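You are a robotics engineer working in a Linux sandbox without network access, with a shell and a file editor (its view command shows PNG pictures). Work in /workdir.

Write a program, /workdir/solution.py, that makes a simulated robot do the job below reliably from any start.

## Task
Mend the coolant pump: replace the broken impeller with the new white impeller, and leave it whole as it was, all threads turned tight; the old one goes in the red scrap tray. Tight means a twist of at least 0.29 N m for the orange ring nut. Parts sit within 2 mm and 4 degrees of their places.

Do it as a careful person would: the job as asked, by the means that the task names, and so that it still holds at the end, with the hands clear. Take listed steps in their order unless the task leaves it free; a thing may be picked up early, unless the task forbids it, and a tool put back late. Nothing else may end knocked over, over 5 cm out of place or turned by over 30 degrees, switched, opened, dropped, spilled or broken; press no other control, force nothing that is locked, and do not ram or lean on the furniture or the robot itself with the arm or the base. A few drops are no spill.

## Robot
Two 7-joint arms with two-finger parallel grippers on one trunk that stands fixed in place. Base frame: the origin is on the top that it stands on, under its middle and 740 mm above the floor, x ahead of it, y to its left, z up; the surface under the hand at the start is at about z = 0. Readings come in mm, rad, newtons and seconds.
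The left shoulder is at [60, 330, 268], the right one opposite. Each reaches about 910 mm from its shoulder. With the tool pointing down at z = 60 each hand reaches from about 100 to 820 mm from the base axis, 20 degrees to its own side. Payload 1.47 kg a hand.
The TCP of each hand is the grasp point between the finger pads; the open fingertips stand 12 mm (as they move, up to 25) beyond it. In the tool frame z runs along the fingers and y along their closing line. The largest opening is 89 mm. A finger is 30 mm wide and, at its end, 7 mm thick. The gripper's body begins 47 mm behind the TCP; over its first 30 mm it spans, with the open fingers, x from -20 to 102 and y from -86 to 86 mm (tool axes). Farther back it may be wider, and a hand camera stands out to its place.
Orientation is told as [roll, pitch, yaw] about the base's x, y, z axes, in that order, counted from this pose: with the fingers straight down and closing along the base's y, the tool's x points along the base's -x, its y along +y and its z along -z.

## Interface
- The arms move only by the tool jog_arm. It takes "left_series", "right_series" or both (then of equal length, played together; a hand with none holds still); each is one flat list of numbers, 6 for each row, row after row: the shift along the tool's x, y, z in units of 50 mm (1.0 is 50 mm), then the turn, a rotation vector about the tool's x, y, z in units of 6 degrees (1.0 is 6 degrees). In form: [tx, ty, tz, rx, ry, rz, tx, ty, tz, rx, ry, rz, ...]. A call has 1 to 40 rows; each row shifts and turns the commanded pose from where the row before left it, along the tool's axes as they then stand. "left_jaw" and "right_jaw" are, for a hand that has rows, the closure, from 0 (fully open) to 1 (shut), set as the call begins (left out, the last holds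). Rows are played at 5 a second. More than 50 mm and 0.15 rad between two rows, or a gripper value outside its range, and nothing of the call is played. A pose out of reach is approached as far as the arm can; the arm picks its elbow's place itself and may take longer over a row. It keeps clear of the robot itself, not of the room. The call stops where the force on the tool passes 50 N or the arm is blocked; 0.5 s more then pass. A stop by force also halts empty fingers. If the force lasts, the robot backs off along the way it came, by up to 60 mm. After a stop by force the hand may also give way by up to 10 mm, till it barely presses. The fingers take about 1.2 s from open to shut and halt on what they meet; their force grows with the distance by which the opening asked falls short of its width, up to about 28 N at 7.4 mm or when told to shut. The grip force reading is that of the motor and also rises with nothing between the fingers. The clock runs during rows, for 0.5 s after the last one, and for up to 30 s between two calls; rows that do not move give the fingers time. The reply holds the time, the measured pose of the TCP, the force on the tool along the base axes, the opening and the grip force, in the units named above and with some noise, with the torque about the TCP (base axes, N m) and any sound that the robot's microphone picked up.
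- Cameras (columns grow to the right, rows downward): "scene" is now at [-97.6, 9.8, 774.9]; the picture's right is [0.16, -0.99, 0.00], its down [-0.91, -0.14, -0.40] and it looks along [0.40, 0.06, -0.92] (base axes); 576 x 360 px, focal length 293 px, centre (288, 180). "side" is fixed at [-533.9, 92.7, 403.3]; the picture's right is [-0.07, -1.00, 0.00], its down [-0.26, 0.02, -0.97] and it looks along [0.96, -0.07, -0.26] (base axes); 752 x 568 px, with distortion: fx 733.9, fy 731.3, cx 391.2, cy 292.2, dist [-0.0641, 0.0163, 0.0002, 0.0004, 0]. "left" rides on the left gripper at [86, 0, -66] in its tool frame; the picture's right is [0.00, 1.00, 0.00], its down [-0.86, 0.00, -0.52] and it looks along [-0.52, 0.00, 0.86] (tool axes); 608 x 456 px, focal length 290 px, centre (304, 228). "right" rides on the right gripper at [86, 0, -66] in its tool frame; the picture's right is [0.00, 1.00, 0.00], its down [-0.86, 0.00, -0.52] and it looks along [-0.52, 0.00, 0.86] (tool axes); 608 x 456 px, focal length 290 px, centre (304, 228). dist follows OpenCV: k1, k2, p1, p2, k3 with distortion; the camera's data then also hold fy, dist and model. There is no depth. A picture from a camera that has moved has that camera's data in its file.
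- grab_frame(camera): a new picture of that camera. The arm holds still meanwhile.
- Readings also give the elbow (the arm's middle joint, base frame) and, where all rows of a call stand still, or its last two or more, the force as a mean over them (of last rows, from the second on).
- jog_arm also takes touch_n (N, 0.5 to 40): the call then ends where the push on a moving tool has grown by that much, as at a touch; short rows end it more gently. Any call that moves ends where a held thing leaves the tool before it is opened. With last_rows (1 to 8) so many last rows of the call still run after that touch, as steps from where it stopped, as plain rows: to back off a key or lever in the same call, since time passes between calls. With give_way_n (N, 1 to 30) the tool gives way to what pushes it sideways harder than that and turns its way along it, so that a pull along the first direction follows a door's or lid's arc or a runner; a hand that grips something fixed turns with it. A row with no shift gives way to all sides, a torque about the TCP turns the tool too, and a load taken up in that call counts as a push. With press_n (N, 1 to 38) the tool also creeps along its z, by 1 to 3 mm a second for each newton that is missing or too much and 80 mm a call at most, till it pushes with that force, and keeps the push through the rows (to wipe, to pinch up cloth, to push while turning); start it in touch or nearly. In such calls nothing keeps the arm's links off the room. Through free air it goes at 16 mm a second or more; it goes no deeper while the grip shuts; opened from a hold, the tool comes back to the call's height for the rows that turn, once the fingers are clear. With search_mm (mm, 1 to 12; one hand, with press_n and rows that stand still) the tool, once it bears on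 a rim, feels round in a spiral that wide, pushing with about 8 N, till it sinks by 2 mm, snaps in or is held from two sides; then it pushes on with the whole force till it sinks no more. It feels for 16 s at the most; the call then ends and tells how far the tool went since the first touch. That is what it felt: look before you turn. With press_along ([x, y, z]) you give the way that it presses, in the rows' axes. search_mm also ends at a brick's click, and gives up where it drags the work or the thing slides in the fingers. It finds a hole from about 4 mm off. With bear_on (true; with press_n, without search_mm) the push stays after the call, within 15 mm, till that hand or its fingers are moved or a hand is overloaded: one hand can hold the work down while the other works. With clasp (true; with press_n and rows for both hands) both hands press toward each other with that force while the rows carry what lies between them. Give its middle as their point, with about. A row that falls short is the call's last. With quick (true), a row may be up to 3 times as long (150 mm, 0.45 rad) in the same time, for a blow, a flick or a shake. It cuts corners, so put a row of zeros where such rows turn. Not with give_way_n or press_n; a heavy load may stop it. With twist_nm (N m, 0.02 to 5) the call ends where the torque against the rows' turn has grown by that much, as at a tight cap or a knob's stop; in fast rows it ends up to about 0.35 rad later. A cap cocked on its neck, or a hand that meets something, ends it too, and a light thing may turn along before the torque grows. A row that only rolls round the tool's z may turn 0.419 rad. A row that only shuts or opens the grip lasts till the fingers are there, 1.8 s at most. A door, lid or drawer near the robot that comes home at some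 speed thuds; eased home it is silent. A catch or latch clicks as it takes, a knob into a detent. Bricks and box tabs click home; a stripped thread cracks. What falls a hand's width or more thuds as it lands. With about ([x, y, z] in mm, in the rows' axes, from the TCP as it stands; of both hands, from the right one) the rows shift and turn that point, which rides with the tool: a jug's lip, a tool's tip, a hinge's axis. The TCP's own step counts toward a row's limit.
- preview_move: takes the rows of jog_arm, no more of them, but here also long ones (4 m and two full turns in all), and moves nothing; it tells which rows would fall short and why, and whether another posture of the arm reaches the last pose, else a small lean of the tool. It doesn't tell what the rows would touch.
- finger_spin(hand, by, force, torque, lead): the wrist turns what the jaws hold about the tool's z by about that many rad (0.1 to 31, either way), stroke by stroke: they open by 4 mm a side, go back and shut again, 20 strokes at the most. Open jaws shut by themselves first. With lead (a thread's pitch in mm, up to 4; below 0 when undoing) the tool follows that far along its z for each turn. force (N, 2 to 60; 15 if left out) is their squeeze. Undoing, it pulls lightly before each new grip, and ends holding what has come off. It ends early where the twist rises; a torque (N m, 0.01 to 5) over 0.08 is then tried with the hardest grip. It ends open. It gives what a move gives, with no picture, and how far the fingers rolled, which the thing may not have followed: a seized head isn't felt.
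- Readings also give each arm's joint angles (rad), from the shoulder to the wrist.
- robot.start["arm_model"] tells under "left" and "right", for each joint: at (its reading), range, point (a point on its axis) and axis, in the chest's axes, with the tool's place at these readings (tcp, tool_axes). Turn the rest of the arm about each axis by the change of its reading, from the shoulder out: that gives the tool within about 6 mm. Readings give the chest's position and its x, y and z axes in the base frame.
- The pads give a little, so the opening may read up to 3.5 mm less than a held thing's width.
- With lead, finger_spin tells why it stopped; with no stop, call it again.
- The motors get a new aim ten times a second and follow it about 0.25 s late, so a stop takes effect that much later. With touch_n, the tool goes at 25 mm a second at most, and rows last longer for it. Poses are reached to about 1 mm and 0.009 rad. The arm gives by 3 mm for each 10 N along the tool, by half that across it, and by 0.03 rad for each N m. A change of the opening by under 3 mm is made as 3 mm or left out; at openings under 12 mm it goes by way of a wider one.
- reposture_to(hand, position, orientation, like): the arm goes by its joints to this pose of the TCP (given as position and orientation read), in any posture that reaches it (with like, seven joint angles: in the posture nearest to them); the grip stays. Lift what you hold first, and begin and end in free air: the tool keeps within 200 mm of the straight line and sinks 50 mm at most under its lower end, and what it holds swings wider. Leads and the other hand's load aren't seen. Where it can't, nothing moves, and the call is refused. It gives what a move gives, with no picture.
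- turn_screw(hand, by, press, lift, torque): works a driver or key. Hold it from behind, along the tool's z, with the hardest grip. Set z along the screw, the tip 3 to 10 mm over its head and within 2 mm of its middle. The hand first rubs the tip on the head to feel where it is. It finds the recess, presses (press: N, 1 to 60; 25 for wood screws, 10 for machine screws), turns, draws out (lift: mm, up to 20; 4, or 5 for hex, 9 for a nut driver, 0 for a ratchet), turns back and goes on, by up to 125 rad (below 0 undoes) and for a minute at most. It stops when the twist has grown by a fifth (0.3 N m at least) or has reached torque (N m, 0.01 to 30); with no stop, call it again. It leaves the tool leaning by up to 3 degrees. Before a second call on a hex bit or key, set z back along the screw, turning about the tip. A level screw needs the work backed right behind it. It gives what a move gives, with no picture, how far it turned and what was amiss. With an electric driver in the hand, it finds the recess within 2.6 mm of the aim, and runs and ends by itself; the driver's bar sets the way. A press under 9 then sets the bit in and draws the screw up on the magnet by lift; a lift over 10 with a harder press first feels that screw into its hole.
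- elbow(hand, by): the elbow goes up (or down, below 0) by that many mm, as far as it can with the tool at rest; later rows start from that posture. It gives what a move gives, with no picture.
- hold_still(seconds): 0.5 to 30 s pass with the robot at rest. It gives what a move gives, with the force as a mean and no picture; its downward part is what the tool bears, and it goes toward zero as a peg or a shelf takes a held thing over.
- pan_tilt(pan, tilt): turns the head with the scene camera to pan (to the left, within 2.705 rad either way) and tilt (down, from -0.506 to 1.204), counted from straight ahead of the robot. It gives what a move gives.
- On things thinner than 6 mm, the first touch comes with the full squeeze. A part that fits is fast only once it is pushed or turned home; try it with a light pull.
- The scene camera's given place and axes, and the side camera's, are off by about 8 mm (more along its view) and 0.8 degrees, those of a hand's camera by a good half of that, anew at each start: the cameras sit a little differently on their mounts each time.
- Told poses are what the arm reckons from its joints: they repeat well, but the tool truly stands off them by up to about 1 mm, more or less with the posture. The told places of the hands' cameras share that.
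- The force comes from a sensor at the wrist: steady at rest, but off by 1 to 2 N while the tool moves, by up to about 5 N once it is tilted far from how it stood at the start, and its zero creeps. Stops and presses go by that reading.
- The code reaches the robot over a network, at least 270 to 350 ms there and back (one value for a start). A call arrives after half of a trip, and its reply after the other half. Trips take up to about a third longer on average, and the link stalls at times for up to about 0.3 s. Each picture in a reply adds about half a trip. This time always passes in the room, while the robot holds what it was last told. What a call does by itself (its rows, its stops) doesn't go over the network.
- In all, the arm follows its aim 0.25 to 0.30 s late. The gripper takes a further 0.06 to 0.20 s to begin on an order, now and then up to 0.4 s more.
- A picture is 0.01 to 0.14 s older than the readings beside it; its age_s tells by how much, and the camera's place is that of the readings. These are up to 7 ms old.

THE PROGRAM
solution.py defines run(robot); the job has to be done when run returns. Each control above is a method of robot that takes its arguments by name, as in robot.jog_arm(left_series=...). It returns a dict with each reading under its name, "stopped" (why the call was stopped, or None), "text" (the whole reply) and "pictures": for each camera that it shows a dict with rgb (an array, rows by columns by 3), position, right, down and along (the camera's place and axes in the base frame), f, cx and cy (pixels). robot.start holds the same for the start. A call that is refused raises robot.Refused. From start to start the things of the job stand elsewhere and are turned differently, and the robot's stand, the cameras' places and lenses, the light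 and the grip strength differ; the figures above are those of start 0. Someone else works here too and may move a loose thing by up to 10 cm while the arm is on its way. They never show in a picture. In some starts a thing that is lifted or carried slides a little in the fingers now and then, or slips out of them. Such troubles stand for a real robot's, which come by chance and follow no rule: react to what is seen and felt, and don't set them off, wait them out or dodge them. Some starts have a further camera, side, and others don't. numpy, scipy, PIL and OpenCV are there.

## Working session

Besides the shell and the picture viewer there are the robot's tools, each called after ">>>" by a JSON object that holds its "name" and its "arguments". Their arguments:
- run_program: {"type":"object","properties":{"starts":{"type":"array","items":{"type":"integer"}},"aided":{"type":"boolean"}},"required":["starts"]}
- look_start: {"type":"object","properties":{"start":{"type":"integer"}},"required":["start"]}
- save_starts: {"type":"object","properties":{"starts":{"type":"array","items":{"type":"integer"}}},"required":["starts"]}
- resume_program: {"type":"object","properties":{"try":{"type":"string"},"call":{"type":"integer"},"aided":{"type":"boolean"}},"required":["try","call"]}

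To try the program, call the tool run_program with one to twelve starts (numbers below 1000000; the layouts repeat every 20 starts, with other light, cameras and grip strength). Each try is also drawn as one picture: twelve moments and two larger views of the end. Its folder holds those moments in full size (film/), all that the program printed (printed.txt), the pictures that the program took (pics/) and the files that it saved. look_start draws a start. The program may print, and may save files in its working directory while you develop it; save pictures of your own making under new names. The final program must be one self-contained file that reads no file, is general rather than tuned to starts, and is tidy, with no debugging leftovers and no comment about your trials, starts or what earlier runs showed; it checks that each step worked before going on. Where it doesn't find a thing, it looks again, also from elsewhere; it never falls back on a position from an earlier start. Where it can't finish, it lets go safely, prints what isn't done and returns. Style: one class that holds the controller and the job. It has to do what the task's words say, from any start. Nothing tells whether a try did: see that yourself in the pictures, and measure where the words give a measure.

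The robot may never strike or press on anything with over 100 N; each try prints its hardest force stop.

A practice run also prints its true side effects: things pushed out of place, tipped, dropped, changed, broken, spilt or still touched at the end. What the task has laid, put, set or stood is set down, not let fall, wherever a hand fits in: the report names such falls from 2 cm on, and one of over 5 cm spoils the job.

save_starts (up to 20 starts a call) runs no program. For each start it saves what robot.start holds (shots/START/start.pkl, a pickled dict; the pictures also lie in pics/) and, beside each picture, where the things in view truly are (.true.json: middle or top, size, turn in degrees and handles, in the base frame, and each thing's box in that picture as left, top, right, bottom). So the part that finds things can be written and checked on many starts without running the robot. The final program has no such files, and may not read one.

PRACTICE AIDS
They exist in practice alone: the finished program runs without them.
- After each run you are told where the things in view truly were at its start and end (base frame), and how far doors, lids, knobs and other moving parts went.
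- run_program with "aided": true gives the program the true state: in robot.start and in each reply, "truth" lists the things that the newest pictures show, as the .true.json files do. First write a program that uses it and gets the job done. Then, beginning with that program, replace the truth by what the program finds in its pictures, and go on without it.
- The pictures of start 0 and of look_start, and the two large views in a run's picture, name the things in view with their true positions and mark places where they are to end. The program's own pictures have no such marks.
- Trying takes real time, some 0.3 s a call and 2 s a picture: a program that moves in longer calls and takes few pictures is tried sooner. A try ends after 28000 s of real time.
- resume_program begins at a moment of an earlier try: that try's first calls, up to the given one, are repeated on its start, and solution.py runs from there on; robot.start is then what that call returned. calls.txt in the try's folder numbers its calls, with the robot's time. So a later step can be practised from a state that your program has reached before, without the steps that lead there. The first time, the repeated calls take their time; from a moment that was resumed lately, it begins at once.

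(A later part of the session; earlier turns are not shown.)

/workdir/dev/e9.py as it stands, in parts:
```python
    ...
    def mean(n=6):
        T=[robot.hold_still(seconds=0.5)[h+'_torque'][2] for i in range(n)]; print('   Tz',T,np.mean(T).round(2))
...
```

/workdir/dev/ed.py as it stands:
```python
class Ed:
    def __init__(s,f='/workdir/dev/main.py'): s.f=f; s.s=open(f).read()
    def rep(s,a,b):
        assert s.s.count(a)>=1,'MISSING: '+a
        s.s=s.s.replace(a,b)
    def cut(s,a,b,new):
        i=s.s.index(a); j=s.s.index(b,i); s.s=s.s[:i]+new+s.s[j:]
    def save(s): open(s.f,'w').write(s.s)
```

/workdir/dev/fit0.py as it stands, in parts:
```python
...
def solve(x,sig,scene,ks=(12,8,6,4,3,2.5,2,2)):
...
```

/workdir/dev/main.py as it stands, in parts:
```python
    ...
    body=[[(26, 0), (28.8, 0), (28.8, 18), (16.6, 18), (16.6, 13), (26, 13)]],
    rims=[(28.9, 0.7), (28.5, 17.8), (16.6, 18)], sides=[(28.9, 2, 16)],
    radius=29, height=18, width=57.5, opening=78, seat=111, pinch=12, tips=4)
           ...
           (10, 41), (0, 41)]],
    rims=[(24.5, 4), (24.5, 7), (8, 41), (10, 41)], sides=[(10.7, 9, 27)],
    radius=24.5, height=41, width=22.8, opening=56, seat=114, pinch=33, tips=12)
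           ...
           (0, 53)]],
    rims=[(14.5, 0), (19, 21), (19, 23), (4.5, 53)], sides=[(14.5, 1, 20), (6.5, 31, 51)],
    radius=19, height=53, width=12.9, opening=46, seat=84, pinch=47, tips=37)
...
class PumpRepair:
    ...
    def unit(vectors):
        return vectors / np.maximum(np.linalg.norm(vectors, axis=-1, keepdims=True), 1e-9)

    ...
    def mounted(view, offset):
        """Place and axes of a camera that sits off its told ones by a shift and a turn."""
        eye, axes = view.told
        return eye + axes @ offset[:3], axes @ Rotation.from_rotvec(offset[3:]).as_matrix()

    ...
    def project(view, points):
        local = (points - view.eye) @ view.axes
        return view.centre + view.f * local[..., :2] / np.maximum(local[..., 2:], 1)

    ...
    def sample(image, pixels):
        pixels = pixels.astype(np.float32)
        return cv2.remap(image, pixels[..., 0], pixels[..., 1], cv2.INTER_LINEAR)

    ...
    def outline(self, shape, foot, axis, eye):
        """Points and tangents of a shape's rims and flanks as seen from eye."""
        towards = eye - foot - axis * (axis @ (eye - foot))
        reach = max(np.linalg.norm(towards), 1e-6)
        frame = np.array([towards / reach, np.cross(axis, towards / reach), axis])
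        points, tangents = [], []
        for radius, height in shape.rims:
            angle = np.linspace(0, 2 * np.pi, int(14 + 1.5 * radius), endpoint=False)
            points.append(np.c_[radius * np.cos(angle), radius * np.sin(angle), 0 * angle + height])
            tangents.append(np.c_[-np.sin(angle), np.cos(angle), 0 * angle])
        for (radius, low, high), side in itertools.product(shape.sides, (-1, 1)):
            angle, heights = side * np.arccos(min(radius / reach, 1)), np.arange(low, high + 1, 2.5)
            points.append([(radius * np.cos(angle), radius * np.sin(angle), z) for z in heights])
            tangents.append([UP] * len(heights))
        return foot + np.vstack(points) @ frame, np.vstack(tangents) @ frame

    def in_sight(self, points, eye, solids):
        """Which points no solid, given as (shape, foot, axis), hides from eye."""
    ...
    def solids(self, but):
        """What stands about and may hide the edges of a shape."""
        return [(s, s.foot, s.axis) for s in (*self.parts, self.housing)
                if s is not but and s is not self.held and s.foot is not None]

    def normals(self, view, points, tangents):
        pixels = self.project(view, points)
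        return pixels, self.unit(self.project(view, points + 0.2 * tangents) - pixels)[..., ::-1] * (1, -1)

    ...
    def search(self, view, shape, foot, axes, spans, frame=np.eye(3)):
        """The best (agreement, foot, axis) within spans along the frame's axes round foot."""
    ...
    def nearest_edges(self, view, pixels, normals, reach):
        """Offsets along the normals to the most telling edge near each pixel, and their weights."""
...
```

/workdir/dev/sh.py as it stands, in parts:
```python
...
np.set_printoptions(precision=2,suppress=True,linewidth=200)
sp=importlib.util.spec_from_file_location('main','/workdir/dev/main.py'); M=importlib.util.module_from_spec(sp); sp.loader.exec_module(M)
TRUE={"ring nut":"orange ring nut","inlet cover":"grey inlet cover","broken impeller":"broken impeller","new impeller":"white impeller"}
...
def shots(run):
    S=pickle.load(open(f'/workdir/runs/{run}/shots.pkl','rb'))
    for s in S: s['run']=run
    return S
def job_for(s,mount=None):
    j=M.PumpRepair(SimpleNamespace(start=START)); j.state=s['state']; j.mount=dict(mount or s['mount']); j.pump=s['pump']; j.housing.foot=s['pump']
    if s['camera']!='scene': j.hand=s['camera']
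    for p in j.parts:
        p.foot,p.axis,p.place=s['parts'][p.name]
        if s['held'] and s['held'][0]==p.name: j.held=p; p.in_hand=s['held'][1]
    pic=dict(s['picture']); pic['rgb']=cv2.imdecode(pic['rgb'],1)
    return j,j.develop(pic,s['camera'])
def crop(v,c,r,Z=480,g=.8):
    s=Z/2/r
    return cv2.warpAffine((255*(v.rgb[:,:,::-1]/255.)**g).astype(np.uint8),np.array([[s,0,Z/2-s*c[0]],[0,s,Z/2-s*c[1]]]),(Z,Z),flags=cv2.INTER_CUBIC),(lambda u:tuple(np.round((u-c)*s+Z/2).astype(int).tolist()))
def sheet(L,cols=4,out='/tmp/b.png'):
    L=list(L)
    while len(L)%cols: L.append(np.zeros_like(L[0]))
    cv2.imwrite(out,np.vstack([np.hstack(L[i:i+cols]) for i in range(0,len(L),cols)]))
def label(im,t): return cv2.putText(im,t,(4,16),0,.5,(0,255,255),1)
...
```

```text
TRUTH [('white imp', [153.0, -120.0, 27.0], 0), ('grey inle', [248.0, -96.0, 21.0], 0), ('orange ri', [308.0, -21.0, 9.0], 0), ('leaflet', [598.0, 107.0, 133.0], 0), ('red scrap', [311.0, 142.0, 15.0], 0), ('broken im', [313.0, 141.0, 31.0], 0)]
TRUTH [('white imp', [153.0, -120.0, 27.0], 0), ('grey inle', [248.0, -96.0, 21.0], 0), ('orange ri', [308.0, -21.0, 9.0], 0), ('leaflet', [598.0, 107.0, 133.0], 0), ('red scrap', [311.0, 142.0, 15.0], 0), ('broken im', [313.0, 141.0, 31.0], 0)]
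cpu 13.729939181

start 7: the program ran to its end; ended at 414 s after 210 calls; force stops 0; side effects: none; picture: runs/012_start7/film.png
truly, at the start (base frame, mm): white impeller middle [151.0, 103.0, 27.0], turned 39.0 degrees; grey inlet cover middle [156.0, -14.0, 135.0], turned -135.0 degrees; orange ring nut middle [156.0, -14.0, 120.0], turned -135.0 degrees; red scrap tray top [311.0, 142.0, 4.0], turned -135.0 degrees; red scrap tray middle [311.0, 142.0, 15.0], turned -135.0 degrees; leaflet middle [571.0, 21.0, 133.0], turned -123.0 degrees
truly, at the end (base frame, mm): white impeller middle [156.0, -15.0, 111.0], turned 39.0 degrees; grey inlet cover middle [155.0, -14.0, 135.0], turned -165.0 degrees; orange ring nut middle [156.0, -14.0, 120.0], turned -46.0 degrees; broken impeller middle [316.0, 138.0, 31.0], turned -135.0 degrees; red scrap tray top [311.0, 142.0, 4.0], turned -135.0 degrees
t 2.4/0
#152 t=291 travel left [ 167. -169.   25.] [226.   0.] q [ 1.83  0.36 -0.49  2.06  0.23  0.77  2.  ]
#153 t=291 spot ring nut score 0.96 [ 166.69 -168.62    0.07] err [-0.29 -0.6   0.07] true [ 167. -168.    9.] tilt 0.2/0
#156 t=296 spot ring nut score 0.95 [ 166.86 -168.79   -0.53] err [-0.16 -0.82 -0.53] true [ 167. -168.    9.] tilt 0.2/0
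#158 t=300 closed ring nut 57.2 [ 0.26  0.   26.13] F [0.  0.1 0.5]
#162 t=308 travel left [155. -15. 143.] [-164.   -0.] q [ 1.85 -0.38 -0.51  2.48 -0.21  1.01  1.77]
#163 t=308 measure_load ring nut score 0.85 [154.49 -14.69 164.89] err [ 0.48 -0.76 -0.11] true [154. -14. 174.] tilt 0.5/0
#163 t=308 slide ring nut [ 0.31 -0.72 -0.03] tilt 0
#167 t=316 lowered [155.45 -14.52 117.  ] high -0.5 F [-0.6  0.1  1.4]
#170 t=319 spot ring nut score 0.88 [155.47 -14.35 116.99] err [-0.52 -0.36 -0.01] true [156. -14. 126.] tilt 0.1/0
#173 t=324 travel left [155. -14. 142.] [-164.    0.] q [ 1.85 -0.35 -0.54  2.52 -0.22  0.94  1.76]
#174 t=324 spot ring nut score 0.87 [155.83 -14.43 117.15] err [-0.17 -0.42  0.15] true [156. -14. 126.] tilt 0.1/0
#177 t=328 spot ring nut score 0.87 [155.95 -14.33 116.5 ] err [-0.11 -0.34 -0.5 ] true [156. -14. 126.] tilt 0.4/0
#180 t=330 window [-416. -107.]
#185 t=342 roll -5.40 stop=False p [155.9 -14.6 139.7] F [1.2 1.  1.5] T 0.01 w 58.0
#190 t=356 roll -5.40 stop=False p [155.9 -14.4 138.6] F [2.  1.  4.2] T 0.06 w 57.2
#195 t=371 roll -5.40 stop=False p [155.6 -13.9 136.1] F [-1.8 -0.3  1.3] T -0.04 w 57.2
   #200 jog_arm: stopped in row 11 (left hand): the torque grew by the amount asked; the commanded pose is now the measured one
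#200 t=384 roll -5.40 stop=True p [155.7 -14.7 136.4] F [ 0.4 -4.   1. ] T -0.02 w 57.5
   #205 finger_spin t=404.1 left p=[155.6, -14.2, 135.4] q=[2.028, -0.319, -0.728, 2.574, -0.286, 0.827, 0.161]
   #205 finger_spin: fingers rolled: 0.349 / strokes: 2 / stopped: the twist at the wrist rose to the torque asked for
283, -0.735, 0.948, 0.051, 1.101, -0.021]
right_elbow: [79.0, -383.0, 560.1]
chest position: [-0.0, 0.0, 267.9]
chest axes: [[1.0, 0.0, 0.0], [0.0, 1.0, 0.0], [0.0, 0.0, 1.0]]
head pan, tilt: [0.099, 1.148]
fingers rolled: 0.349
strokes: 2
stopped: the twist at the wrist rose to the torque asked for
#208 t=407 spot ring nut score 0.91 [155.68 -14.32 110.8 ] err [-0.35 -0.35 -0.2 ] true [156. -14. 120.] tilt 0.3/0
   #210 reposture_to t=413.7 left p=[476.1, 208.5, 870.0] q=[1.251, -0.29, -0.733, 0.958, 0.04, 1.096, -0.017]
cpu 20.283979571

start 8: the program ran to its end; ended at 271 s after 146 calls; force stops 0; side effects: none; picture: runs/012_start8/film.png
truly, at the start (base frame, mm): white impeller middle [236.0, -185.0, 27.0], turned 74.0 degrees; grey inlet cover middle [170.0, 0.0, 135.0], turned -90.0 degrees; orange ring nut middle [170.0, 0.0, 120.0], turned -90.0 degrees; red scrap tray top [170.0, 220.0, 4.0], turned -90.0 degrees; leaflet middle [427.0, 282.0, 133.0], turned -63.0 degrees; red scrap tray middle [170.0, 220.0, 15.0], turned -90.0 degrees
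truly, at the end (base frame, mm): white impeller middle [170.0, 0.0, 111.0], turned 74.0 degrees; grey inlet cover middle [339.0, 11.0, 21.0], turned -33.0 degrees; orange ring nut middle [290.0, 96.0, 9.0], turned 53.0 degrees; broken impeller middle [176.0, 224.0, 31.0], turned -180.0 degrees; red scrap tray top [170.0, 220.0, 4.0], turned -90.0 degrees; red scrap tray middle [170.0, 220.0, 15.0], turned -90.0 degrees; leaflet middle [427.0, 282.0, 133.0], turned -63.0 degrees
0.4 -0.3]
#119 t=228 travel right [173.   4. 149.] [-129.  -15.] q [ 1.18 -0.14  0.02  2.27  0.09  1.27  0.27]
#120 t=228 measure_load new impeller score 0.76 [169.1   -1.06 127.1 ] err [0.13 0.12 0.56] true [170.   0. 153.] tilt 3.3/0
#120 t=228 slide new impeller [-0.84  0.32  0.93] tilt 0
#124 t=237 lowered [170.28   0.38  84.  ] high 0.4 F [-0.4  0.6  0.1]
#127 t=240 spot new impeller score 0.49 [168.76  -1.1   83.19] err [-1.19 -1.08 -1.31] true [170.   0. 111.] tilt 0.1/0
#130 t=247 travel right [291. -54.  36.] [-159.    0.] q [ 0.92 -0.12 -0.05  2.62 -0.01  0.64  0.52]
#131 t=247 spot inlet cover score 0.88 [288.41 -53.57  -1.59] err [-1.32 -0.47 -2.09] true [290. -53.  21.] tilt 0.8/0
#131 t=247 TRUTH USED inlet cover [290.  -53.    0.5] moved by 2.0
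#134 t=252 spot inlet cover score 0.69 [290.51 -52.79  -0.32] err [ 0.41  0.2  -0.82] true [290. -53.  21.] tilt 0.3/0
#136 t=256 closed inlet cover 22.4 [ 0.5  -0.   36.42] F [-0.7  0.6  0. ]
   #140 jog_arm: heard: thud / stopped in row 5 (right hand): the held thing left the tool; the commanded pose is now the measured one
o
    r = super().lower_onto(*a); s.say("lowered", r[0], f"high {r[1]:.1f} F", s.read("contact_force")); return r
  File "solution.py", line 903, in lower_onto
    goal = self.travel(goals, rise)
  File "solution.py", line 1123, in travel
    g = super().travel(*a, **k); s.say("travel", s.hand, g[:3].round(), np.degrees(g[3:]).round(), "q", s.read("joint angles")); return g
  File "solution.py", line 369, in travel
    self.move(path[0], path[1:13], path[15], opening=opening)
    ~~~~~~~~~^^^^^^^^^^^^^^^^^^^^^^^^^^^^^^^^^^^^^^^^^^^^^^^^
  File "solution.py", line 331, in move
    return self.play(rows, opening, {"touch_n": touch} if touch else None)
           ~~~~~~~~~^^^^^^^^^^^^^^^^^^^^^^^^^^^^^^^^^^^^^^^^^^^^^^^^^^^^^^
  File "solution.py", line 311, in play
    raise RuntimeError(f"the {part.name} slipped out of the fingers")
RuntimeError: the inlet cover slipped out of the fingers

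TRUTH [('white imp', [170.0, 0.0, 111.0], 0), ('grey inle', [339.0, 11.0, 21.0], 0), ('orange ri', [290.0, 96.0, 9.0], 0), ('leaflet', [427.0, 282.0, 133.0], 0), ('red scrap', [170.0, 220.0, 15.0], 0), ('broken im', [176.0, 224.0, 31.0], 0)]
TRUTH [('white imp', [170.0, 0.0, 111.0], 0), ('grey inle', [339.0, 11.0, 21.0], 0), ('orange ri', [290.0, 96.0, 9.0], 0), ('leaflet', [427.0, 282.0, 133.0], 0), ('red scrap', [170.0, 220.0, 15.0], 0), ('broken im', [176.0, 224.0, 31.0], 0)]
cpu 16.151808237

start 9: the program ran to its end; ended at 161 s after 81 calls; force stops 0; side effects: none; picture: runs/012_start9/film.png
truly, at the start (base frame, mm): white impeller middle [231.0, -103.0, 27.0], turned -12.0 degrees; grey inlet cover middle [170.0, 0.0, 135.0], turned -90.0 degrees; orange ring nut middle [170.0, 0.0, 120.0], turned -90.0 degrees; red scrap tray top [170.0, 220.0, 4.0], turned -90.0 degrees; leaflet middle [404.0, 376.0, 133.0], turned -81.0 degrees; red scrap tray middle [170.0, 220.0, 15.0], turned -90.0 degrees
truly, at the end (base frame, mm): white impeller middle [231.0, -103.0, 27.0], turned -12.0 degrees; grey inlet cover middle [310.0, -91.0, 18.0], turned 54.0 degrees; orange ring nut middle [277.0, 48.0, 9.0], turned -173.0 degrees; broken impeller middle [170.0, 0.0, 111.0], turned -90.0 degrees; red scrap tray top [170.0, 220.0, 4.0], turned -90.0 degrees; red scrap tray middle [170.0, 220.0, 15.0], turned -90.0 degrees; leaflet middle [404.0, 376.0, 133.0], turned -81.0 degrees
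0.4 0.2 0.3] T 0.0 w 58.1
#54 t=116 travel right [277.  48.  26.] [-198.   -0.] q [ 0.92  0.2   0.13  2.37 -0.04  0.58  1.39]
#55 t=116 measure_load ring nut score 0.78 [277.88  49.01  29.78] err [ 0.82  1.04 -0.22] true [277.  48.  39.] tilt 0.2/0
#55 t=116 slide ring nut [ 0.3   0.35 -0.88] tilt 0
#59 t=124 lowered [276.72  48.5    0.  ] high -0.7 F [0.2 0.4 1.1]
#62 t=127 spot ring nut score 0.87 [277.55  49.23  -0.38] err [ 0.52  1.22 -0.38] true [277.  48.   9.] tilt 0.2/0
#65 t=135 travel right [171.   1. 151.] [102.   0.] q [ 0.92 -0.39  0.31  2.51  0.13  1.01  2.5 ]
#66 t=135 spot inlet cover score 0.71 [169.95   3.46 114.37] err [ 0.29  2.32 -0.16] true [170.   0. 135.] tilt 3.3/0
#66 t=135 TRUTH USED inlet cover [170.    0.  114.5] moved by 2.0
#69 t=140 spot inlet cover score 0.64 [170.28   1.35 113.71] err [ 0.41  1.61 -0.79] true [170.   0. 135.] tilt 0.8/0
#71 t=144 closed inlet cover 22.4 [ 0.04  0.   37.29] F [-0.2  0.5  0.8]
   #75 jog_arm: heard: thud / stopped in row 16 (right hand): the held thing left the tool; the commanded pose is now the measured one
o
    r = super().lower_onto(*a); s.say("lowered", r[0], f"high {r[1]:.1f} F", s.read("contact_force")); return r
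  File "solution.py", line 903, in lower_onto
    goal = self.travel(goals, rise)
  File "solution.py", line 1123, in travel
    g = super().travel(*a, **k); s.say("travel", s.hand, g[:3].round(), np.degrees(g[3:]).round(), "q", s.read("joint angles")); return g
  File "solution.py", line 369, in travel
    self.move(path[0], path[1:13], path[15], opening=opening)
    ~~~~~~~~~^^^^^^^^^^^^^^^^^^^^^^^^^^^^^^^^^^^^^^^^^^^^^^^^
  File "solution.py", line 331, in move
    return self.play(rows, opening, {"touch_n": touch} if touch else None)
           ~~~~~~~~~^^^^^^^^^^^^^^^^^^^^^^^^^^^^^^^^^^^^^^^^^^^^^^^^^^^^^^
  File "solution.py", line 311, in play
    raise RuntimeError(f"the {part.name} slipped out of the fingers")
RuntimeError: the inlet cover slipped out of the fingers

TRUTH [('white imp', [231.0, -103.0, 27.0], 0), ('grey inle', [310.0, -91.0, 18.0], 114), ('orange ri', [277.0, 48.0, 9.0], 0), ('leaflet', [404.0, 376.0, 133.0], 0), ('red scrap', [170.0, 220.0, 15.0], 0), ('broken im', [170.0, 0.0, 111.0], 0)]
TRUTH [('white imp', [231.0, -103.0, 27.0], 0), ('grey inle', [310.0, -91.0, 18.0], 114), ('orange ri', [277.0, 48.0, 9.0], 0), ('leaflet', [404.0, 376.0, 133.0], 0), ('red scrap', [170.0, 220.0, 15.0], 0), ('broken im', [170.0, 0.0, 111.0], 0)]
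cpu 8.724278824

start 10: the program ran to its end; ended at 413 s after 207 calls; force stops 0; side effects: none; picture: runs/012_start10/film.png
truly, at the start (base frame, mm): white impeller middle [286.0, -68.0, 27.0], turned -161.0 degrees; grey inlet cover middle [226.0, 57.0, 135.0], turned -135.0 degrees; orange ring nut middle [226.0, 57.0, 120.0], turned -135.0 degrees; broken impeller middle [226.0, 57.0, 111.0], turned -135.0 degrees; red scrap tray top [382.0, 212.0, 4.0], turned -135.0 degrees; leaflet middle [589.0, 82.0, 133.0], turned -137.0 degrees; red scrap tray middle [382.0, 212.0, 15.0], turned -135.0 degrees
truly, at the end (base frame, mm): white impeller middle [227.0, 57.0, 111.0], turned -160.0 degrees; grey inlet cover middle [227.0, 56.0, 135.0], turned -135.0 degrees; orange ring nut middle [226.0, 57.0, 120.0], turned -12.0 degrees; broken impeller middle [383.0, 211.0, 31.0], turned -135.0 degrees; red scrap tray top [382.0, 212.0, 4.0], turned -135.0 degrees
.76 [227.97  56.56 115.03] err [0.11 0.46 0.51] true [227.  56. 135.] tilt 2.4/0
#149 t=285 travel left [ 152. -131.   25.] [14.  0.] q [ 1.14  0.21  0.24  2.22 -0.07  0.71 -1.47]
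#150 t=285 spot ring nut score 0.95 [ 151.47 -131.34    0.41] err [-0.54 -0.34  0.41] true [ 152. -131.    9.] tilt 0.1/0
#153 t=291 spot ring nut score 0.89 [ 150.95 -131.19   -0.14] err [-0.99 -0.15 -0.14] true [ 152. -131.    9.] tilt 0.4/0
#155 t=295 closed ring nut 57.2 [-0.93 -0.   24.64] F [ 0.3 -0.2  0.2]
#159 t=303 travel left [225.  56. 142.] [14. -0.] q [ 1.03 -0.47  0.    2.6  -0.01  1.01 -1.86]
#160 t=303 measure_load ring nut score 0.70 [227.07  56.63 164.71] err [-0.05  0.59 -1.29] true [227.  56. 175.] tilt 0.7/1
#160 t=303 slide ring nut [-0.57 -0.66 -0.53] tilt 1
#164 t=311 lowered [225.76  56.35 117.  ] high 0.1 F [0.1 0.4 0.3]
#167 t=314 spot ring nut score 0.88 [225.56  56.75 116.94] err [-0.45 -0.3  -0.06] true [226.  57. 126.] tilt 0.3/0
#170 t=319 travel left [226.  57. 142.] [14.  0.] q [ 1.03 -0.45 -0.01  2.64  0.01  0.94 -1.87]
#171 t=319 spot ring nut score 0.89 [225.87  56.54 116.86] err [-0.17 -0.51 -0.14] true [226.  57. 126.] tilt 0.4/0
#174 t=323 spot ring nut score 0.85 [225.51  56.77 116.44] err [-0.58 -0.28 -0.56] true [226.  57. 126.] tilt 0.6/0
#177 t=325 window [-32. 266.]
#182 t=339 roll -5.20 stop=False p [226.1  56.8 140.1] F [ 0.7 -1.2 -0.1] T 0.03 w 57.2
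#187 t=353 roll -5.20 stop=False p [226.3  56.7 138.3] F [ 3.8  0.4 -0.3] T 0.02 w 58.0
#192 t=367 roll -5.20 stop=False p [225.8  57.1 136.6] F [ 4.3 -0.7 -0.4] T 0.0 w 58.0
   #197 jog_arm: stopped in row 13 (left hand): the torque grew by the amount asked; the commanded pose is now the measured one
#197 t=380 roll -5.20 stop=True p [226.2  56.1 135.7] F [ 0.8 -2.4 -0.6] T -0.36 w 56.9
   #202 finger_spin t=403.4 left p=[224.2, 54.9, 136.6] q=[0.946, -0.377, 0.087, 2.695, 0.042, 0.826, -1.723]
   #202 finger_spin: fingers rolled: 2.007 / strokes: 3
th: 88.9
right_grip_force: 0.1
right_joint angles: [1.225, -0.281, -0.724, 0.953, 0.059, 1.096, -0.026]
right_elbow: [78.1, -383.0, 560.2]
chest position: [0.0, -0.1, 268.0]
chest axes: [[1.0, 0.0, 0.0], [0.0, 1.0, 0.0], [0.0, 0.0, 1.0]]
head pan, tilt: [0.099, 1.15]
fingers rolled: 2.007
strokes: 3
#205 t=406 spot ring nut score 0.87 [225.51  56.59 110.87] err [-0.49 -0.49 -0.13] true [226.  57. 120.] tilt 0.5/0
   #207 reposture_to t=412.5 left p=[475.5, 209.2, 871.1] q=[1.258, -0.278, -0.75, 0.935, 0.052, 1.112, -0.026]
cpu 20.703320485

start 11: the program ran to its end; ended at 451 s after 231 calls; force stops 0; side effects: none; picture: runs/012_start11/film.png
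truly, at the start (base frame, mm): white impeller middle [61.0, 82.0, 27.0], turned 72.0 degrees; grey inlet cover middle [226.0, 57.0, 135.0], turned -135.0 degrees; orange ring nut middle [226.0, 57.0, 120.0], turned -135.0 degrees; red scrap tray top [382.0, 212.0, 4.0], turned -135.0 degrees; leaflet middle [622.0, 60.0, 133.0], turned -131.0 degrees; red scrap tray middle [382.0, 212.0, 15.0], turned -135.0 degrees
truly, at the end (base frame, mm): white impeller middle [226.0, 57.0, 111.0], turned 102.0 degrees; grey inlet cover middle [226.0, 57.0, 135.0], turned -133.0 degrees; orange ring nut middle [226.0, 57.0, 120.0], turned 4.0 degrees; broken impeller middle [380.0, 205.0, 31.0], turned -135.0 degrees; red scrap tray top [382.0, 212.0, 4.0], turned -135.0 degrees
26.  57. 135.] tilt 2.4/0
#173 t=331 travel left [221. -97.  25.] [-207.    0.] q [ 0.97  0.18  0.24  2.27 -0.06  0.7   0.78]
#174 t=331 spot ring nut score 0.97 [220.72 -97.18  -0.13] err [-0.24  0.8  -0.13] true [221. -98.   9.] tilt 0.3/0
#177 t=336 spot ring nut score 0.92 [221.15 -97.42  -0.61] err [ 0.12  0.62 -0.61] true [221. -98.   9.] tilt 0.3/0
#179 t=340 closed ring nut 57.2 [ 0.36  0.   24.61] F [ 0.2  0.1 -0.2]
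#183 t=348 travel left [226.  57. 142.] [183.  -0.] q [ 0.88 -0.49  0.14  2.62  0.07  1.01  1.01]
#184 t=348 measure_load ring nut score 0.87 [226.2   57.38 164.17] err [0.28 0.42 0.17] true [226.  57. 173.] tilt 0.0/0
#184 t=348 slide ring nut [-0.47  0.75  0.39] tilt 0
#188 t=356 lowered [226.2   57.28 117.  ] high 1.4 F [ 0.   2.2 -0.5]
#191 t=359 spot ring nut score 0.90 [226.54  56.81 116.82] err [ 0.61  0.83 -0.18] true [226.  56. 126.] tilt 0.4/0
#194 t=365 travel left [227.  57. 142.] [-147.    0.] q [ 0.74 -0.46  0.27  2.64  0.14  0.96  1.47]
#195 t=365 spot ring nut score 0.92 [226.3   56.94 116.8 ] err [ 0.44  0.91 -0.2 ] true [226.  56. 126.] tilt 0.9/0
#198 t=369 spot ring nut score 0.91 [226.09  56.87 116.23] err [ 0.21  0.88 -0.77] true [226.  56. 126.] tilt 0.8/0
#201 t=371 window [-400.  -79.]
#206 t=383 roll -5.60 stop=False p [226.5  57.9 139.7] F [ 0.7 -0.2 -0.3] T -0.01 w 58.0
#211 t=397 roll -5.60 stop=False p [226.9  57.5 138.5] F [3.3 1.9 2.4] T 0.06 w 57.6
#216 t=411 roll -5.60 stop=False p [227.   57.2 136.2] F [2.4 1.5 2.2] T -0.03 w 56.8
   #221 jog_arm: stopped in row 10 (left hand): the torque grew by the amount asked; the commanded pose is now the measured one
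#221 t=424 roll -5.60 stop=True p [227.   56.9 135.8] F [ 2.6 -2.8 -0.2] T -0.06 w 56.8
   #226 finger_spin t=442.4 left p=[226.0, 57.8, 135.7] q=[0.979, -0.387, 0.049, 2.709, 0.016, 0.813, 0.131]
   #226 finger_spin: fingers rolled: 0.175 / strokes: 2 / stopped: the twist at the wrist rose to the torque asked for
0.286, -0.735, 0.951, 0.049, 1.1, -0.026]
right_elbow: [79.0, -384.0, 560.0]
chest position: [0.0, -0.2, 268.1]
chest axes: [[1.0, 0.0, 0.0], [0.0, 1.0, 0.0], [0.0, 0.0, 1.0]]
head pan, tilt: [0.099, 1.152]
fingers rolled: 0.175
strokes: 2
stopped: the twist at the wrist rose to the torque asked for
#229 t=446 spot ring nut score 0.89 [226.07  57.06 110.6 ] err [ 0.09  0.09 -0.4 ] true [226.  57. 120.] tilt 0.2/0
   #231 reposture_to t=451.1 left p=[475.5, 208.7, 871.0] q=[1.244, -0.278, -0.742, 0.939, 0.059, 1.11, -0.026]
cpu 23.80112234
```

```bash
cd /workdir; for i in 0 1 2 3 4 5 6 7 8 9 10 11; do echo "== $i"; grep -hE "slide|TRUTH USED|left the tool|first touch|heard|REFUSED" runs/012_start$i/printed.txt | python3 -c "
import sys,re
for l in sys.stdin:
    m=re.search(r'slide (.*) \[(.*)\] tilt (\d+)',l)
    if m and max(abs(float(x)) for x in m[2].split())<1.8 and int(m[3])<3: continue
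    if 'moved by' in l and float(l.split()[-1])<5: continue
    print(l.strip()[:150])"; done; sed -n 108,121p runs/012_start6/calls.txt;  sed -n 134,141p runs/012_start8/calls.txt; sed -n 70,76p runs/012_start9/calls.txt
```

```text
== 0
#75 t=146 slide inlet cover [ 1.8   0.82 -0.38] tilt 0
#128 t=233 TRUTH USED inlet cover [180.  -44.    0.5] moved by 95.0
#141 t=254 slide inlet cover [ 4.04 -0.65 11.29] tilt 0
#166 jog_arm: the left tool went since the first touch: [-0.6, 0.1, 0.9]
== 1
#75 t=152 slide inlet cover [0.5  0.36 9.09] tilt 1
#107 t=206 TRUTH USED new impeller [162.  111.    0.5] moved by 17.0
#141 t=260 slide inlet cover [ 0.31 -0.11  3.9 ] tilt 1
#141 t=260 TRUTH USED in hand
== 2
#75 t=152 slide inlet cover [ 0.98 -0.86  1.32] tilt 3
#75 t=152 TRUTH USED in hand
#144 jog_arm: the left tool went since the first touch: [-0.4, 1.4, 0.3]
== 3
#96 t=189 slide broken impeller [-0.35  0.87  2.01] tilt 0
== 4
#75 t=149 slide inlet cover [ 0.39 -0.2   0.49] tilt 3
#75 t=149 TRUTH USED in hand
#144 jog_arm: the left tool went since the first touch: [-0.9, 0.7, -4.0] / stopped in row 2 (left hand): it sank and bears again, or is held from two
== 5
#128 t=234 TRUTH USED inlet cover [339.  -86.    0.5] moved by 55.0
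#146 jog_arm: the left tool went since the first touch: [1.0, 0.6, 0.0]
== 6
#115 jog_arm: stopped in row 7 (left hand): the held thing left the tool; the commanded pose is now the measured one
== 7
== 8
#96 t=189 slide broken impeller [-0.13 -0.82 -1.94] tilt 1
#107 t=209 TRUTH USED new impeller [ 236.  -185.     0.5] moved by 15.0
#140 jog_arm: heard: thud / stopped in row 5 (right hand): the held thing left the tool; the commanded pose is now the measured one
== 9
#75 jog_arm: heard: thud / stopped in row 16 (right hand): the held thing left the tool; the commanded pose is now the measured one
== 10
#121 jog_arm: the left tool went since the first touch: [-1.1, 1.5, 0.0] / stopped in row 2 (left hand): it sank and bears again, or is held from two 
== 11
#166 jog_arm: the left tool went since the first touch: [-0.9, 1.0, 0.0]
108 205.4 s grab_frame
109 206.7 s jog_arm
110 209.2 s jog_arm
111 209.5 s grab_frame
112 210.8 s jog_arm
113 212.7 s jog_arm
114 214.3 s jog_arm
115 216.2 s jog_arm
116 216.6 s grab_frame
117 217.1 s grab_frame
118 220.1 s hold_still
119 220.4 s grab_frame
120 220.9 s grab_frame
121 223.9 s hold_still
134 252.6 s grab_frame
135 253.9 s jog_arm
136 255.9 s jog_arm
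137 257.7 s jog_arm
138 260.4 s jog_arm
139 260.9 s preview_move
140 262.6 s jog_arm
141 263.0 s grab_frame
70 142.2 s jog_arm
71 144.1 s jog_arm
72 146.4 s jog_arm
73 148.1 s jog_arm
74 149.0 s preview_move
75 152.7 s jog_arm
76 153.1 s grab_frame
```

```bash
cd /workdir; cat > /tmp/e.py <<'E'
import sys; sys.path.insert(0,'/workdir/dev')
from ed import Ed
e=Ed('/workdir/dev/main.py')
e.rep('''        for (radius, low, high), side in itertools.product(shape.sides, (-1, 1)):
            angle, heights = side * np.arccos(min(radius / reach, 1)), np.arange(low, high + 1, 2.5)
            points.append([(radius * np.cos(angle), radius * np.sin(angle), z) for z in heights])
            tangents.append([UP] * len(heights))
''','''        for (radius, low, last, high), side in itertools.product(shape.sides, (-1, 1)):
            slope, heights = (last - radius) / (high - low), np.arange(low, high + 1, 2.5)
            angle = side * np.arccos(np.clip((radius + slope * (axis @ (eye - foot) - low)) / reach, -1, 1))
            spoke = np.array([np.cos(angle), np.sin(angle), 0])
            points.append(np.outer(radius + slope * (heights - low), spoke) + np.outer(heights, UP))
            tangents.append([UP + slope * spoke] * len(heights))
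''')
e.rep("sides=[(28.9, 2, 16)]","sides=[(28.9, 2, 28.9, 16)]")
e.rep("sides=[(10.7, 9, 27)]","sides=[(10.7, 9, 10.7, 27)]")
e.rep("sides=[(14.5, 1, 20), (6.5, 31, 51)]","sides=[(14.5, 1, 14.5, 20), (6.5, 31, 6.5, 51)]")
e.save()
E
python3 /tmp/e.py
cat > dev/fit1.py <<'E'
import sys; sys.path.insert(0,'/workdir/dev')
from sh import *
import copy, scipy.sparse as sps, scipy.sparse.linalg as spl
from scipy.spatial.transform import Rotation as Rot
UP=M.UP
class Rad(float):
    def __rmul__(s,o): return 1.5*s.nom if isinstance(o,float) and o==1.5 else o*float(s)
def rad(v,nom): r=Rad(v); r.nom=nom; return r
def collect(runs):
    out=[]
    for run in runs:
        S=shots(run); mount=S[-1]['mount']
        for s in S:
            if s['camera'] not in mount: continue
            j,v=job_for(s,mount)
            for p in j.parts:
                t=s['truth'].get(TRUE[p.name])
                if t and p is not j.held:
                    p.foot,p.axis=np.array(t['centre'])-UP*p.height/2,UP
            for p in (*j.parts,j.housing):
                if p is j.housing:
                    if j.cover.place=='pump' or j.held: continue
                    foot=s['pump'].round(); z=0.01; mid=foot+118*UP
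                else:
                    t=s['truth'].get(TRUE[p.name])
                    if not t or t['tilt']>1 or (p in(j.old,j.new) and j.cover.place=='pump' and p.place=='pump') or (j.held and p is not j.held): continue
                    foot=np.array(t['centre'])-UP*p.height/2; z=0.35; mid=np.array(t['centre'])
                    if p is not j.held:
                        for zz in (0,4,p.seat,117):
                            if abs(foot[2]-zz)<1.1: foot[2]=zz; z=0.05
                if np.linalg.norm(mid-v.eye)>215 or np.linalg.norm((mid-v.tcp)[:2])>40: continue
                out.append(SimpleNamespace(j=j,v=v,p=p,foot=foot,z=z,key=(run,s['camera']),m0=mount[s['camera']],n=s['n'],d=np.zeros(5),kind='impeller' if 'impeller' in p.name else p.name.split()[-1]))
    return out
def fit(X,geo,G0,Gs,reaches=(4,3,2.5,2,2,1.5,1.5)):
    keys=sorted({x.key for x in X}); mt={k:[x.m0 for x in X if x.key==k][0].copy() for k in keys}; names=list(G0); G=dict(G0)
    ng=len(names); N=ng+6*len(keys)+5*len(X); sm=np.r_[[5]*3,[.008]*3]
    def pts(x,G,m,d):
        sh=copy.copy(x.p); rims,sides=geo(G)[x.kind]; nom=geo(G0)[x.kind][0]
        sh.rims=[(rad(r,n[0]),z) for (r,z),n in zip(rims,nom)]; sh.sides=sides
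        x.v.eye,x.v.axes=x.j.mounted(x.v,m); ax=x.j.unit(np.r_[d[3:],1]); h=getattr(sh,'height',236)/2; foot=x.foot+d[:3]+h*(UP-ax); x.sh,x.f,x.a=sh,foot,ax
        return x.j.outline(sh,foot,ax,x.v.eye)
    for reach in reaches:
        H=np.zeros((N,N)); g=np.zeros(N); stat={}
        for i,x in enumerate(X):
            m=mt[x.key]; P,T=pts(x,G,m,x.d); u,n=x.j.normals(x.v,P,T); off,w=x.j.nearest_edges(x.v,u,n,reach)
            vis=x.j.in_sight(P,x.v.eye,[(x.p,x.f,x.a),*x.j.solids(x.p)])&(x.j.sample(x.v.hidden,u[:,None])[:,0]==0)
            w=w*vis/(1+(off/(reach/4))**2); x.off,x.w,x.u,x.vis=off,w,u,vis
            f=lambda G,m,d:((x.j.project(x.v,pts(x,G,m,d)[0]) if 0 else (lambda P:x.j.project(x.v,P))(pts(x,G,m,d)[0])-u)*n).sum(1)
            cols=[];J=[]; sd=np.r_[.6,.6,np.hypot(x.z,.4),[.012 if x.p is x.j.held else .005]*2]
            for k,nm in enumerate(names):
                if nm[0]==x.kind[0] and Gs[nm]>0: cols.append(k); J.append(f({**G,nm:G[nm]+1e-3},m,x.d)*1e3)
            for k in range(6): cols.append(ng+6*keys.index(x.key)+k); J.append(f(G,m+np.eye(6)[k]*1e-5,x.d)*1e5)
            b=ng+6*len(keys)+5*i
            for k in range(5): cols.append(b+k); J.append(f(G,m,x.d+np.eye(5)[k]*1e-5)*1e5)
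            J=np.array(J).T; H[np.ix_(cols,cols)]+=J.T@(J*w[:,None]); g[cols]+=J.T@(w*off)
            H[range(b,b+5),range(b,b+5)]+=1/sd**2; g[b:b+5]-=x.d/sd**2
        for k,nm in enumerate(names): s=max(Gs[nm],1e-4); H[k,k]+=1/s**2; g[k]-=(G[nm]-G0[nm])/s**2
        for k,key in enumerate(keys): b=ng+6*k; H[range(b,b+6),range(b,b+6)]+=1/sm**2; g[b:b+6]-=mt[key]/sm**2
        dx=np.linalg.solve(H,g)*1.3
        for k,nm in enumerate(names): G[nm]+=dx[k]
        for k,key in enumerate(keys): mt[key]=mt[key]+dx[ng+6*k:ng+6*k+6]
        for i,x in enumerate(X): b=ng+6*len(keys)+5*i; x.d=x.d+dx[b:b+5]
    sd=np.sqrt(np.diag(np.linalg.inv(H)))
    for x in X: pts(x,G,mt[x.key],x.d)
    print(' '.join(f"{nm}={G[nm]:.2f}({sd[k]:.2f})" for k,nm in enumerate(names)))
    for kind in geo(G):
        Y=[x for x in X if x.kind==kind]; 
        if not Y: continue
        rims,sides=geo(G0)[kind]; cnt=[int(14+1.5*r) for r,_ in rims]+[2*len(np.arange(s[1],s[3]+1,2.5)) for s in sides]; e=np.r_[0,np.cumsum(cnt)]
        print(kind,len(Y),'pose rms',np.std([x.d for x in Y],0),'mean',np.mean([x.d for x in Y],0))
        for k in range(len(cnt)):
            V=np.concatenate([x.vis[e[k]:e[k+1]] for x in Y]); W=np.concatenate([x.w[e[k]:e[k+1]] for x in Y])
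            print('    ',np.array((geo(G)[kind][0]+geo(G)[kind][1])[k]),f"vis {V.mean():.2f} weight {W.sum()/max(V.sum(),1):.2f}")
    return G,mt
def show(Y,Z=480):
    L=[]
    for x in Y:
        c=x.u[x.vis].mean(0); c=(x.u.min(0)+x.u.max(0))/2; im,f=crop(x.v,c,np.abs(x.u-c).max()+8,Z)
        for u,w in zip(x.u[x.vis],x.w[x.vis]): cv2.circle(im,f(u),1,(0,255,0) if w>.3 else (0,0,255),-1)
        L.append(label(im,f"{x.key[0]} {x.n}"))
    sheet(L)
E
cat > /tmp/g2.py <<'E'
import sys; sys.path.insert(0,'/workdir/dev')
from fit1 import *
X=collect([f'012_start{i}' for i in (0,1,2,3,4,7,8,10)]); print(len(X))
G0=dict(nb=28.9,nbz=.7,nt=28.5,ntz=17.8,nh=16.6,nhz=18,ns=28.9, cf=24.5,cfz=4,cgz=7,cr=10.6,cb=11.4,cbz=33,co=9.8,ci=8,ctz=41, ib=14.5,ibz=0,idr=19,idz=21,iez=23,ish=6.5,it=4.7,itz=53,ikz=51, hr=20.7,hz=118,ho=22.3,hp=23.7,hoz=118.2)
Gs={k:.7 for k in G0}
def geo(G):
    g=SimpleNamespace(**G)
    return dict(nut=([(g.nb,g.nbz),(g.nt,g.ntz),(g.nh,g.nhz)],[(g.ns,2,g.ns,16)]),
     cover=([(g.cf,g.cfz),(g.cf,g.cgz),(g.cr,g.cgz),(g.co,g.ctz),(g.ci,g.ctz)],[(g.cr,9,g.cr,24),(g.cb,33,g.co,40.5)]),
     impeller=([(g.ib,g.ibz),(g.idr,g.idz),(g.idr,g.iez),(g.it,g.itz),(g.ish,g.ikz)],[(g.ib,1,g.ib,20),(g.ish,31,g.ish,50)]),
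     housing=([(g.hr,g.hz),(g.ho,g.hoz),(g.hp,g.hoz)],[]))
G,mt=fit(X,geo,G0,Gs)
for k in mt: print(k,(mt[k]-[x.m0 for x in X if x.key==k][0])*[1,1,1,1e3,1e3,1e3])
import random; random.seed(1)
pick=lambda kind,held,n:random.sample([x for x in X if x.kind==kind and (x.p is x.j.held)==held],n)
show(pick('cover',0,2)+pick('cover',1,2)+pick('impeller',0,2)+pick('impeller',1,2)+pick('nut',0,2)+pick('nut',1,1)+pick('housing',0,1))
E
time python3 /tmp/g2.py
```

```text
348
nb=29.14(0.05) nbz=-0.24(0.16) nt=28.90(0.05) ntz=16.53(0.15) nh=16.78(0.03) nhz=17.40(0.14) ns=29.15(0.05) cf=24.75(0.04) cfz=6.72(0.14) cgz=6.87(0.14) cr=11.04(0.02) cb=11.85(0.06) cbz=33.00(0.70) co=9.74(0.02) ci=7.96(0.02) ctz=40.54(0.12) ib=13.95(0.46) ibz=0.41(0.47) idr=19.26(0.04) idz=21.51(0.17) iez=21.78(0.17) ish=6.53(0.02) it=4.46(0.02) itz=52.61(0.14) ikz=49.89(0.23) hr=20.30(0.05) hz=117.55(0.20) ho=22.95(0.05) hp=23.03(0.05) hoz=117.43(0.20)
nut 114 pose rms [0.45 0.4  0.14 0.   0.  ] mean [-0.14 -0.27 -0.01 -0.   -0.  ]
     [29.14 -0.24] vis 0.42 weight 0.65
     [28.9  16.53] vis 0.50 weight 0.54
     [16.78 17.4 ] vis 0.82 weight 0.76
     [29.15  2.   29.15 16.  ] vis 0.90 weight 0.62
cover 138 pose rms [0.39 0.42 0.15 0.   0.  ] mean [-0.06 -0.12  0.01  0.    0.  ]
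     [24.75  6.72] vis 0.33 weight 0.40
     [24.75  6.87] vis 0.32 weight 0.38
     [11.04  6.87] vis 0.50 weight 0.15
     [ 9.74 40.54] vis 0.97 weight 0.42
     [ 7.96 40.54] vis 0.99 weight 0.70
     [11.04  9.   11.04 24.  ] vis 0.90 weight 0.40
     [11.85 33.    9.74 40.5 ] vis 0.81 weight 0.33
impeller 70 pose rms [0.39 0.38 0.17 0.   0.  ] mean [-0.13 -0.04 -0.02  0.   -0.  ]
     [13.95  0.41] vis 0.01 weight 0.56
     [19.26 21.51] vis 0.45 weight 0.47
     [19.26 21.78] vis 0.45 weight 0.49
     [ 4.46 52.61] vis 0.97 weight 0.49
     [ 6.53 49.89] vis 0.50 weight 0.16
     [13.95  1.   13.95 20.  ] vis 0.00 weight 0.00
     [ 6.53 31.    6.53 50.  ] vis 0.77 weight 0.49
housing 26 pose rms [0.35 0.34 0.15 0.   0.  ] mean [-0.02  0.17 -0.02 -0.    0.  ]
     [ 20.3  117.55] vis 0.92 weight 0.38
     [ 22.95 117.43] vis 0.95 weight 0.41
     [ 23.03 117.43] vis 0.94 weight 0.40
('012_start0', 'left') [ 0.29 -0.25 -0.55  4.27 -3.43  1.83]
('012_start1', 'left') [ 0.26  0.45 -0.14  8.52 -2.24  2.27]
('012_start10', 'left') [-0.64  0.36 -0.13  5.24  3.39 -0.04]
('012_start2', 'left') [-0.1  -0.31 -0.16  0.72  0.71 -5.56]
('012_start3', 'right') [-0.4  -0.38 -0.91  3.27  2.93 -8.45]
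('012_start4', 'left') [-0.1   1.05 -0.35 10.76  0.71 -0.98]
('012_start7', 'left') [-0.91  0.52 -0.66  8.61  5.17 -6.33]
('012_start8', 'right') [ 0.3   0.01 -0.53  3.35 -1.84  4.17]
real	0m47.042s
user	0m43.382s
sys	0m3.895s
```

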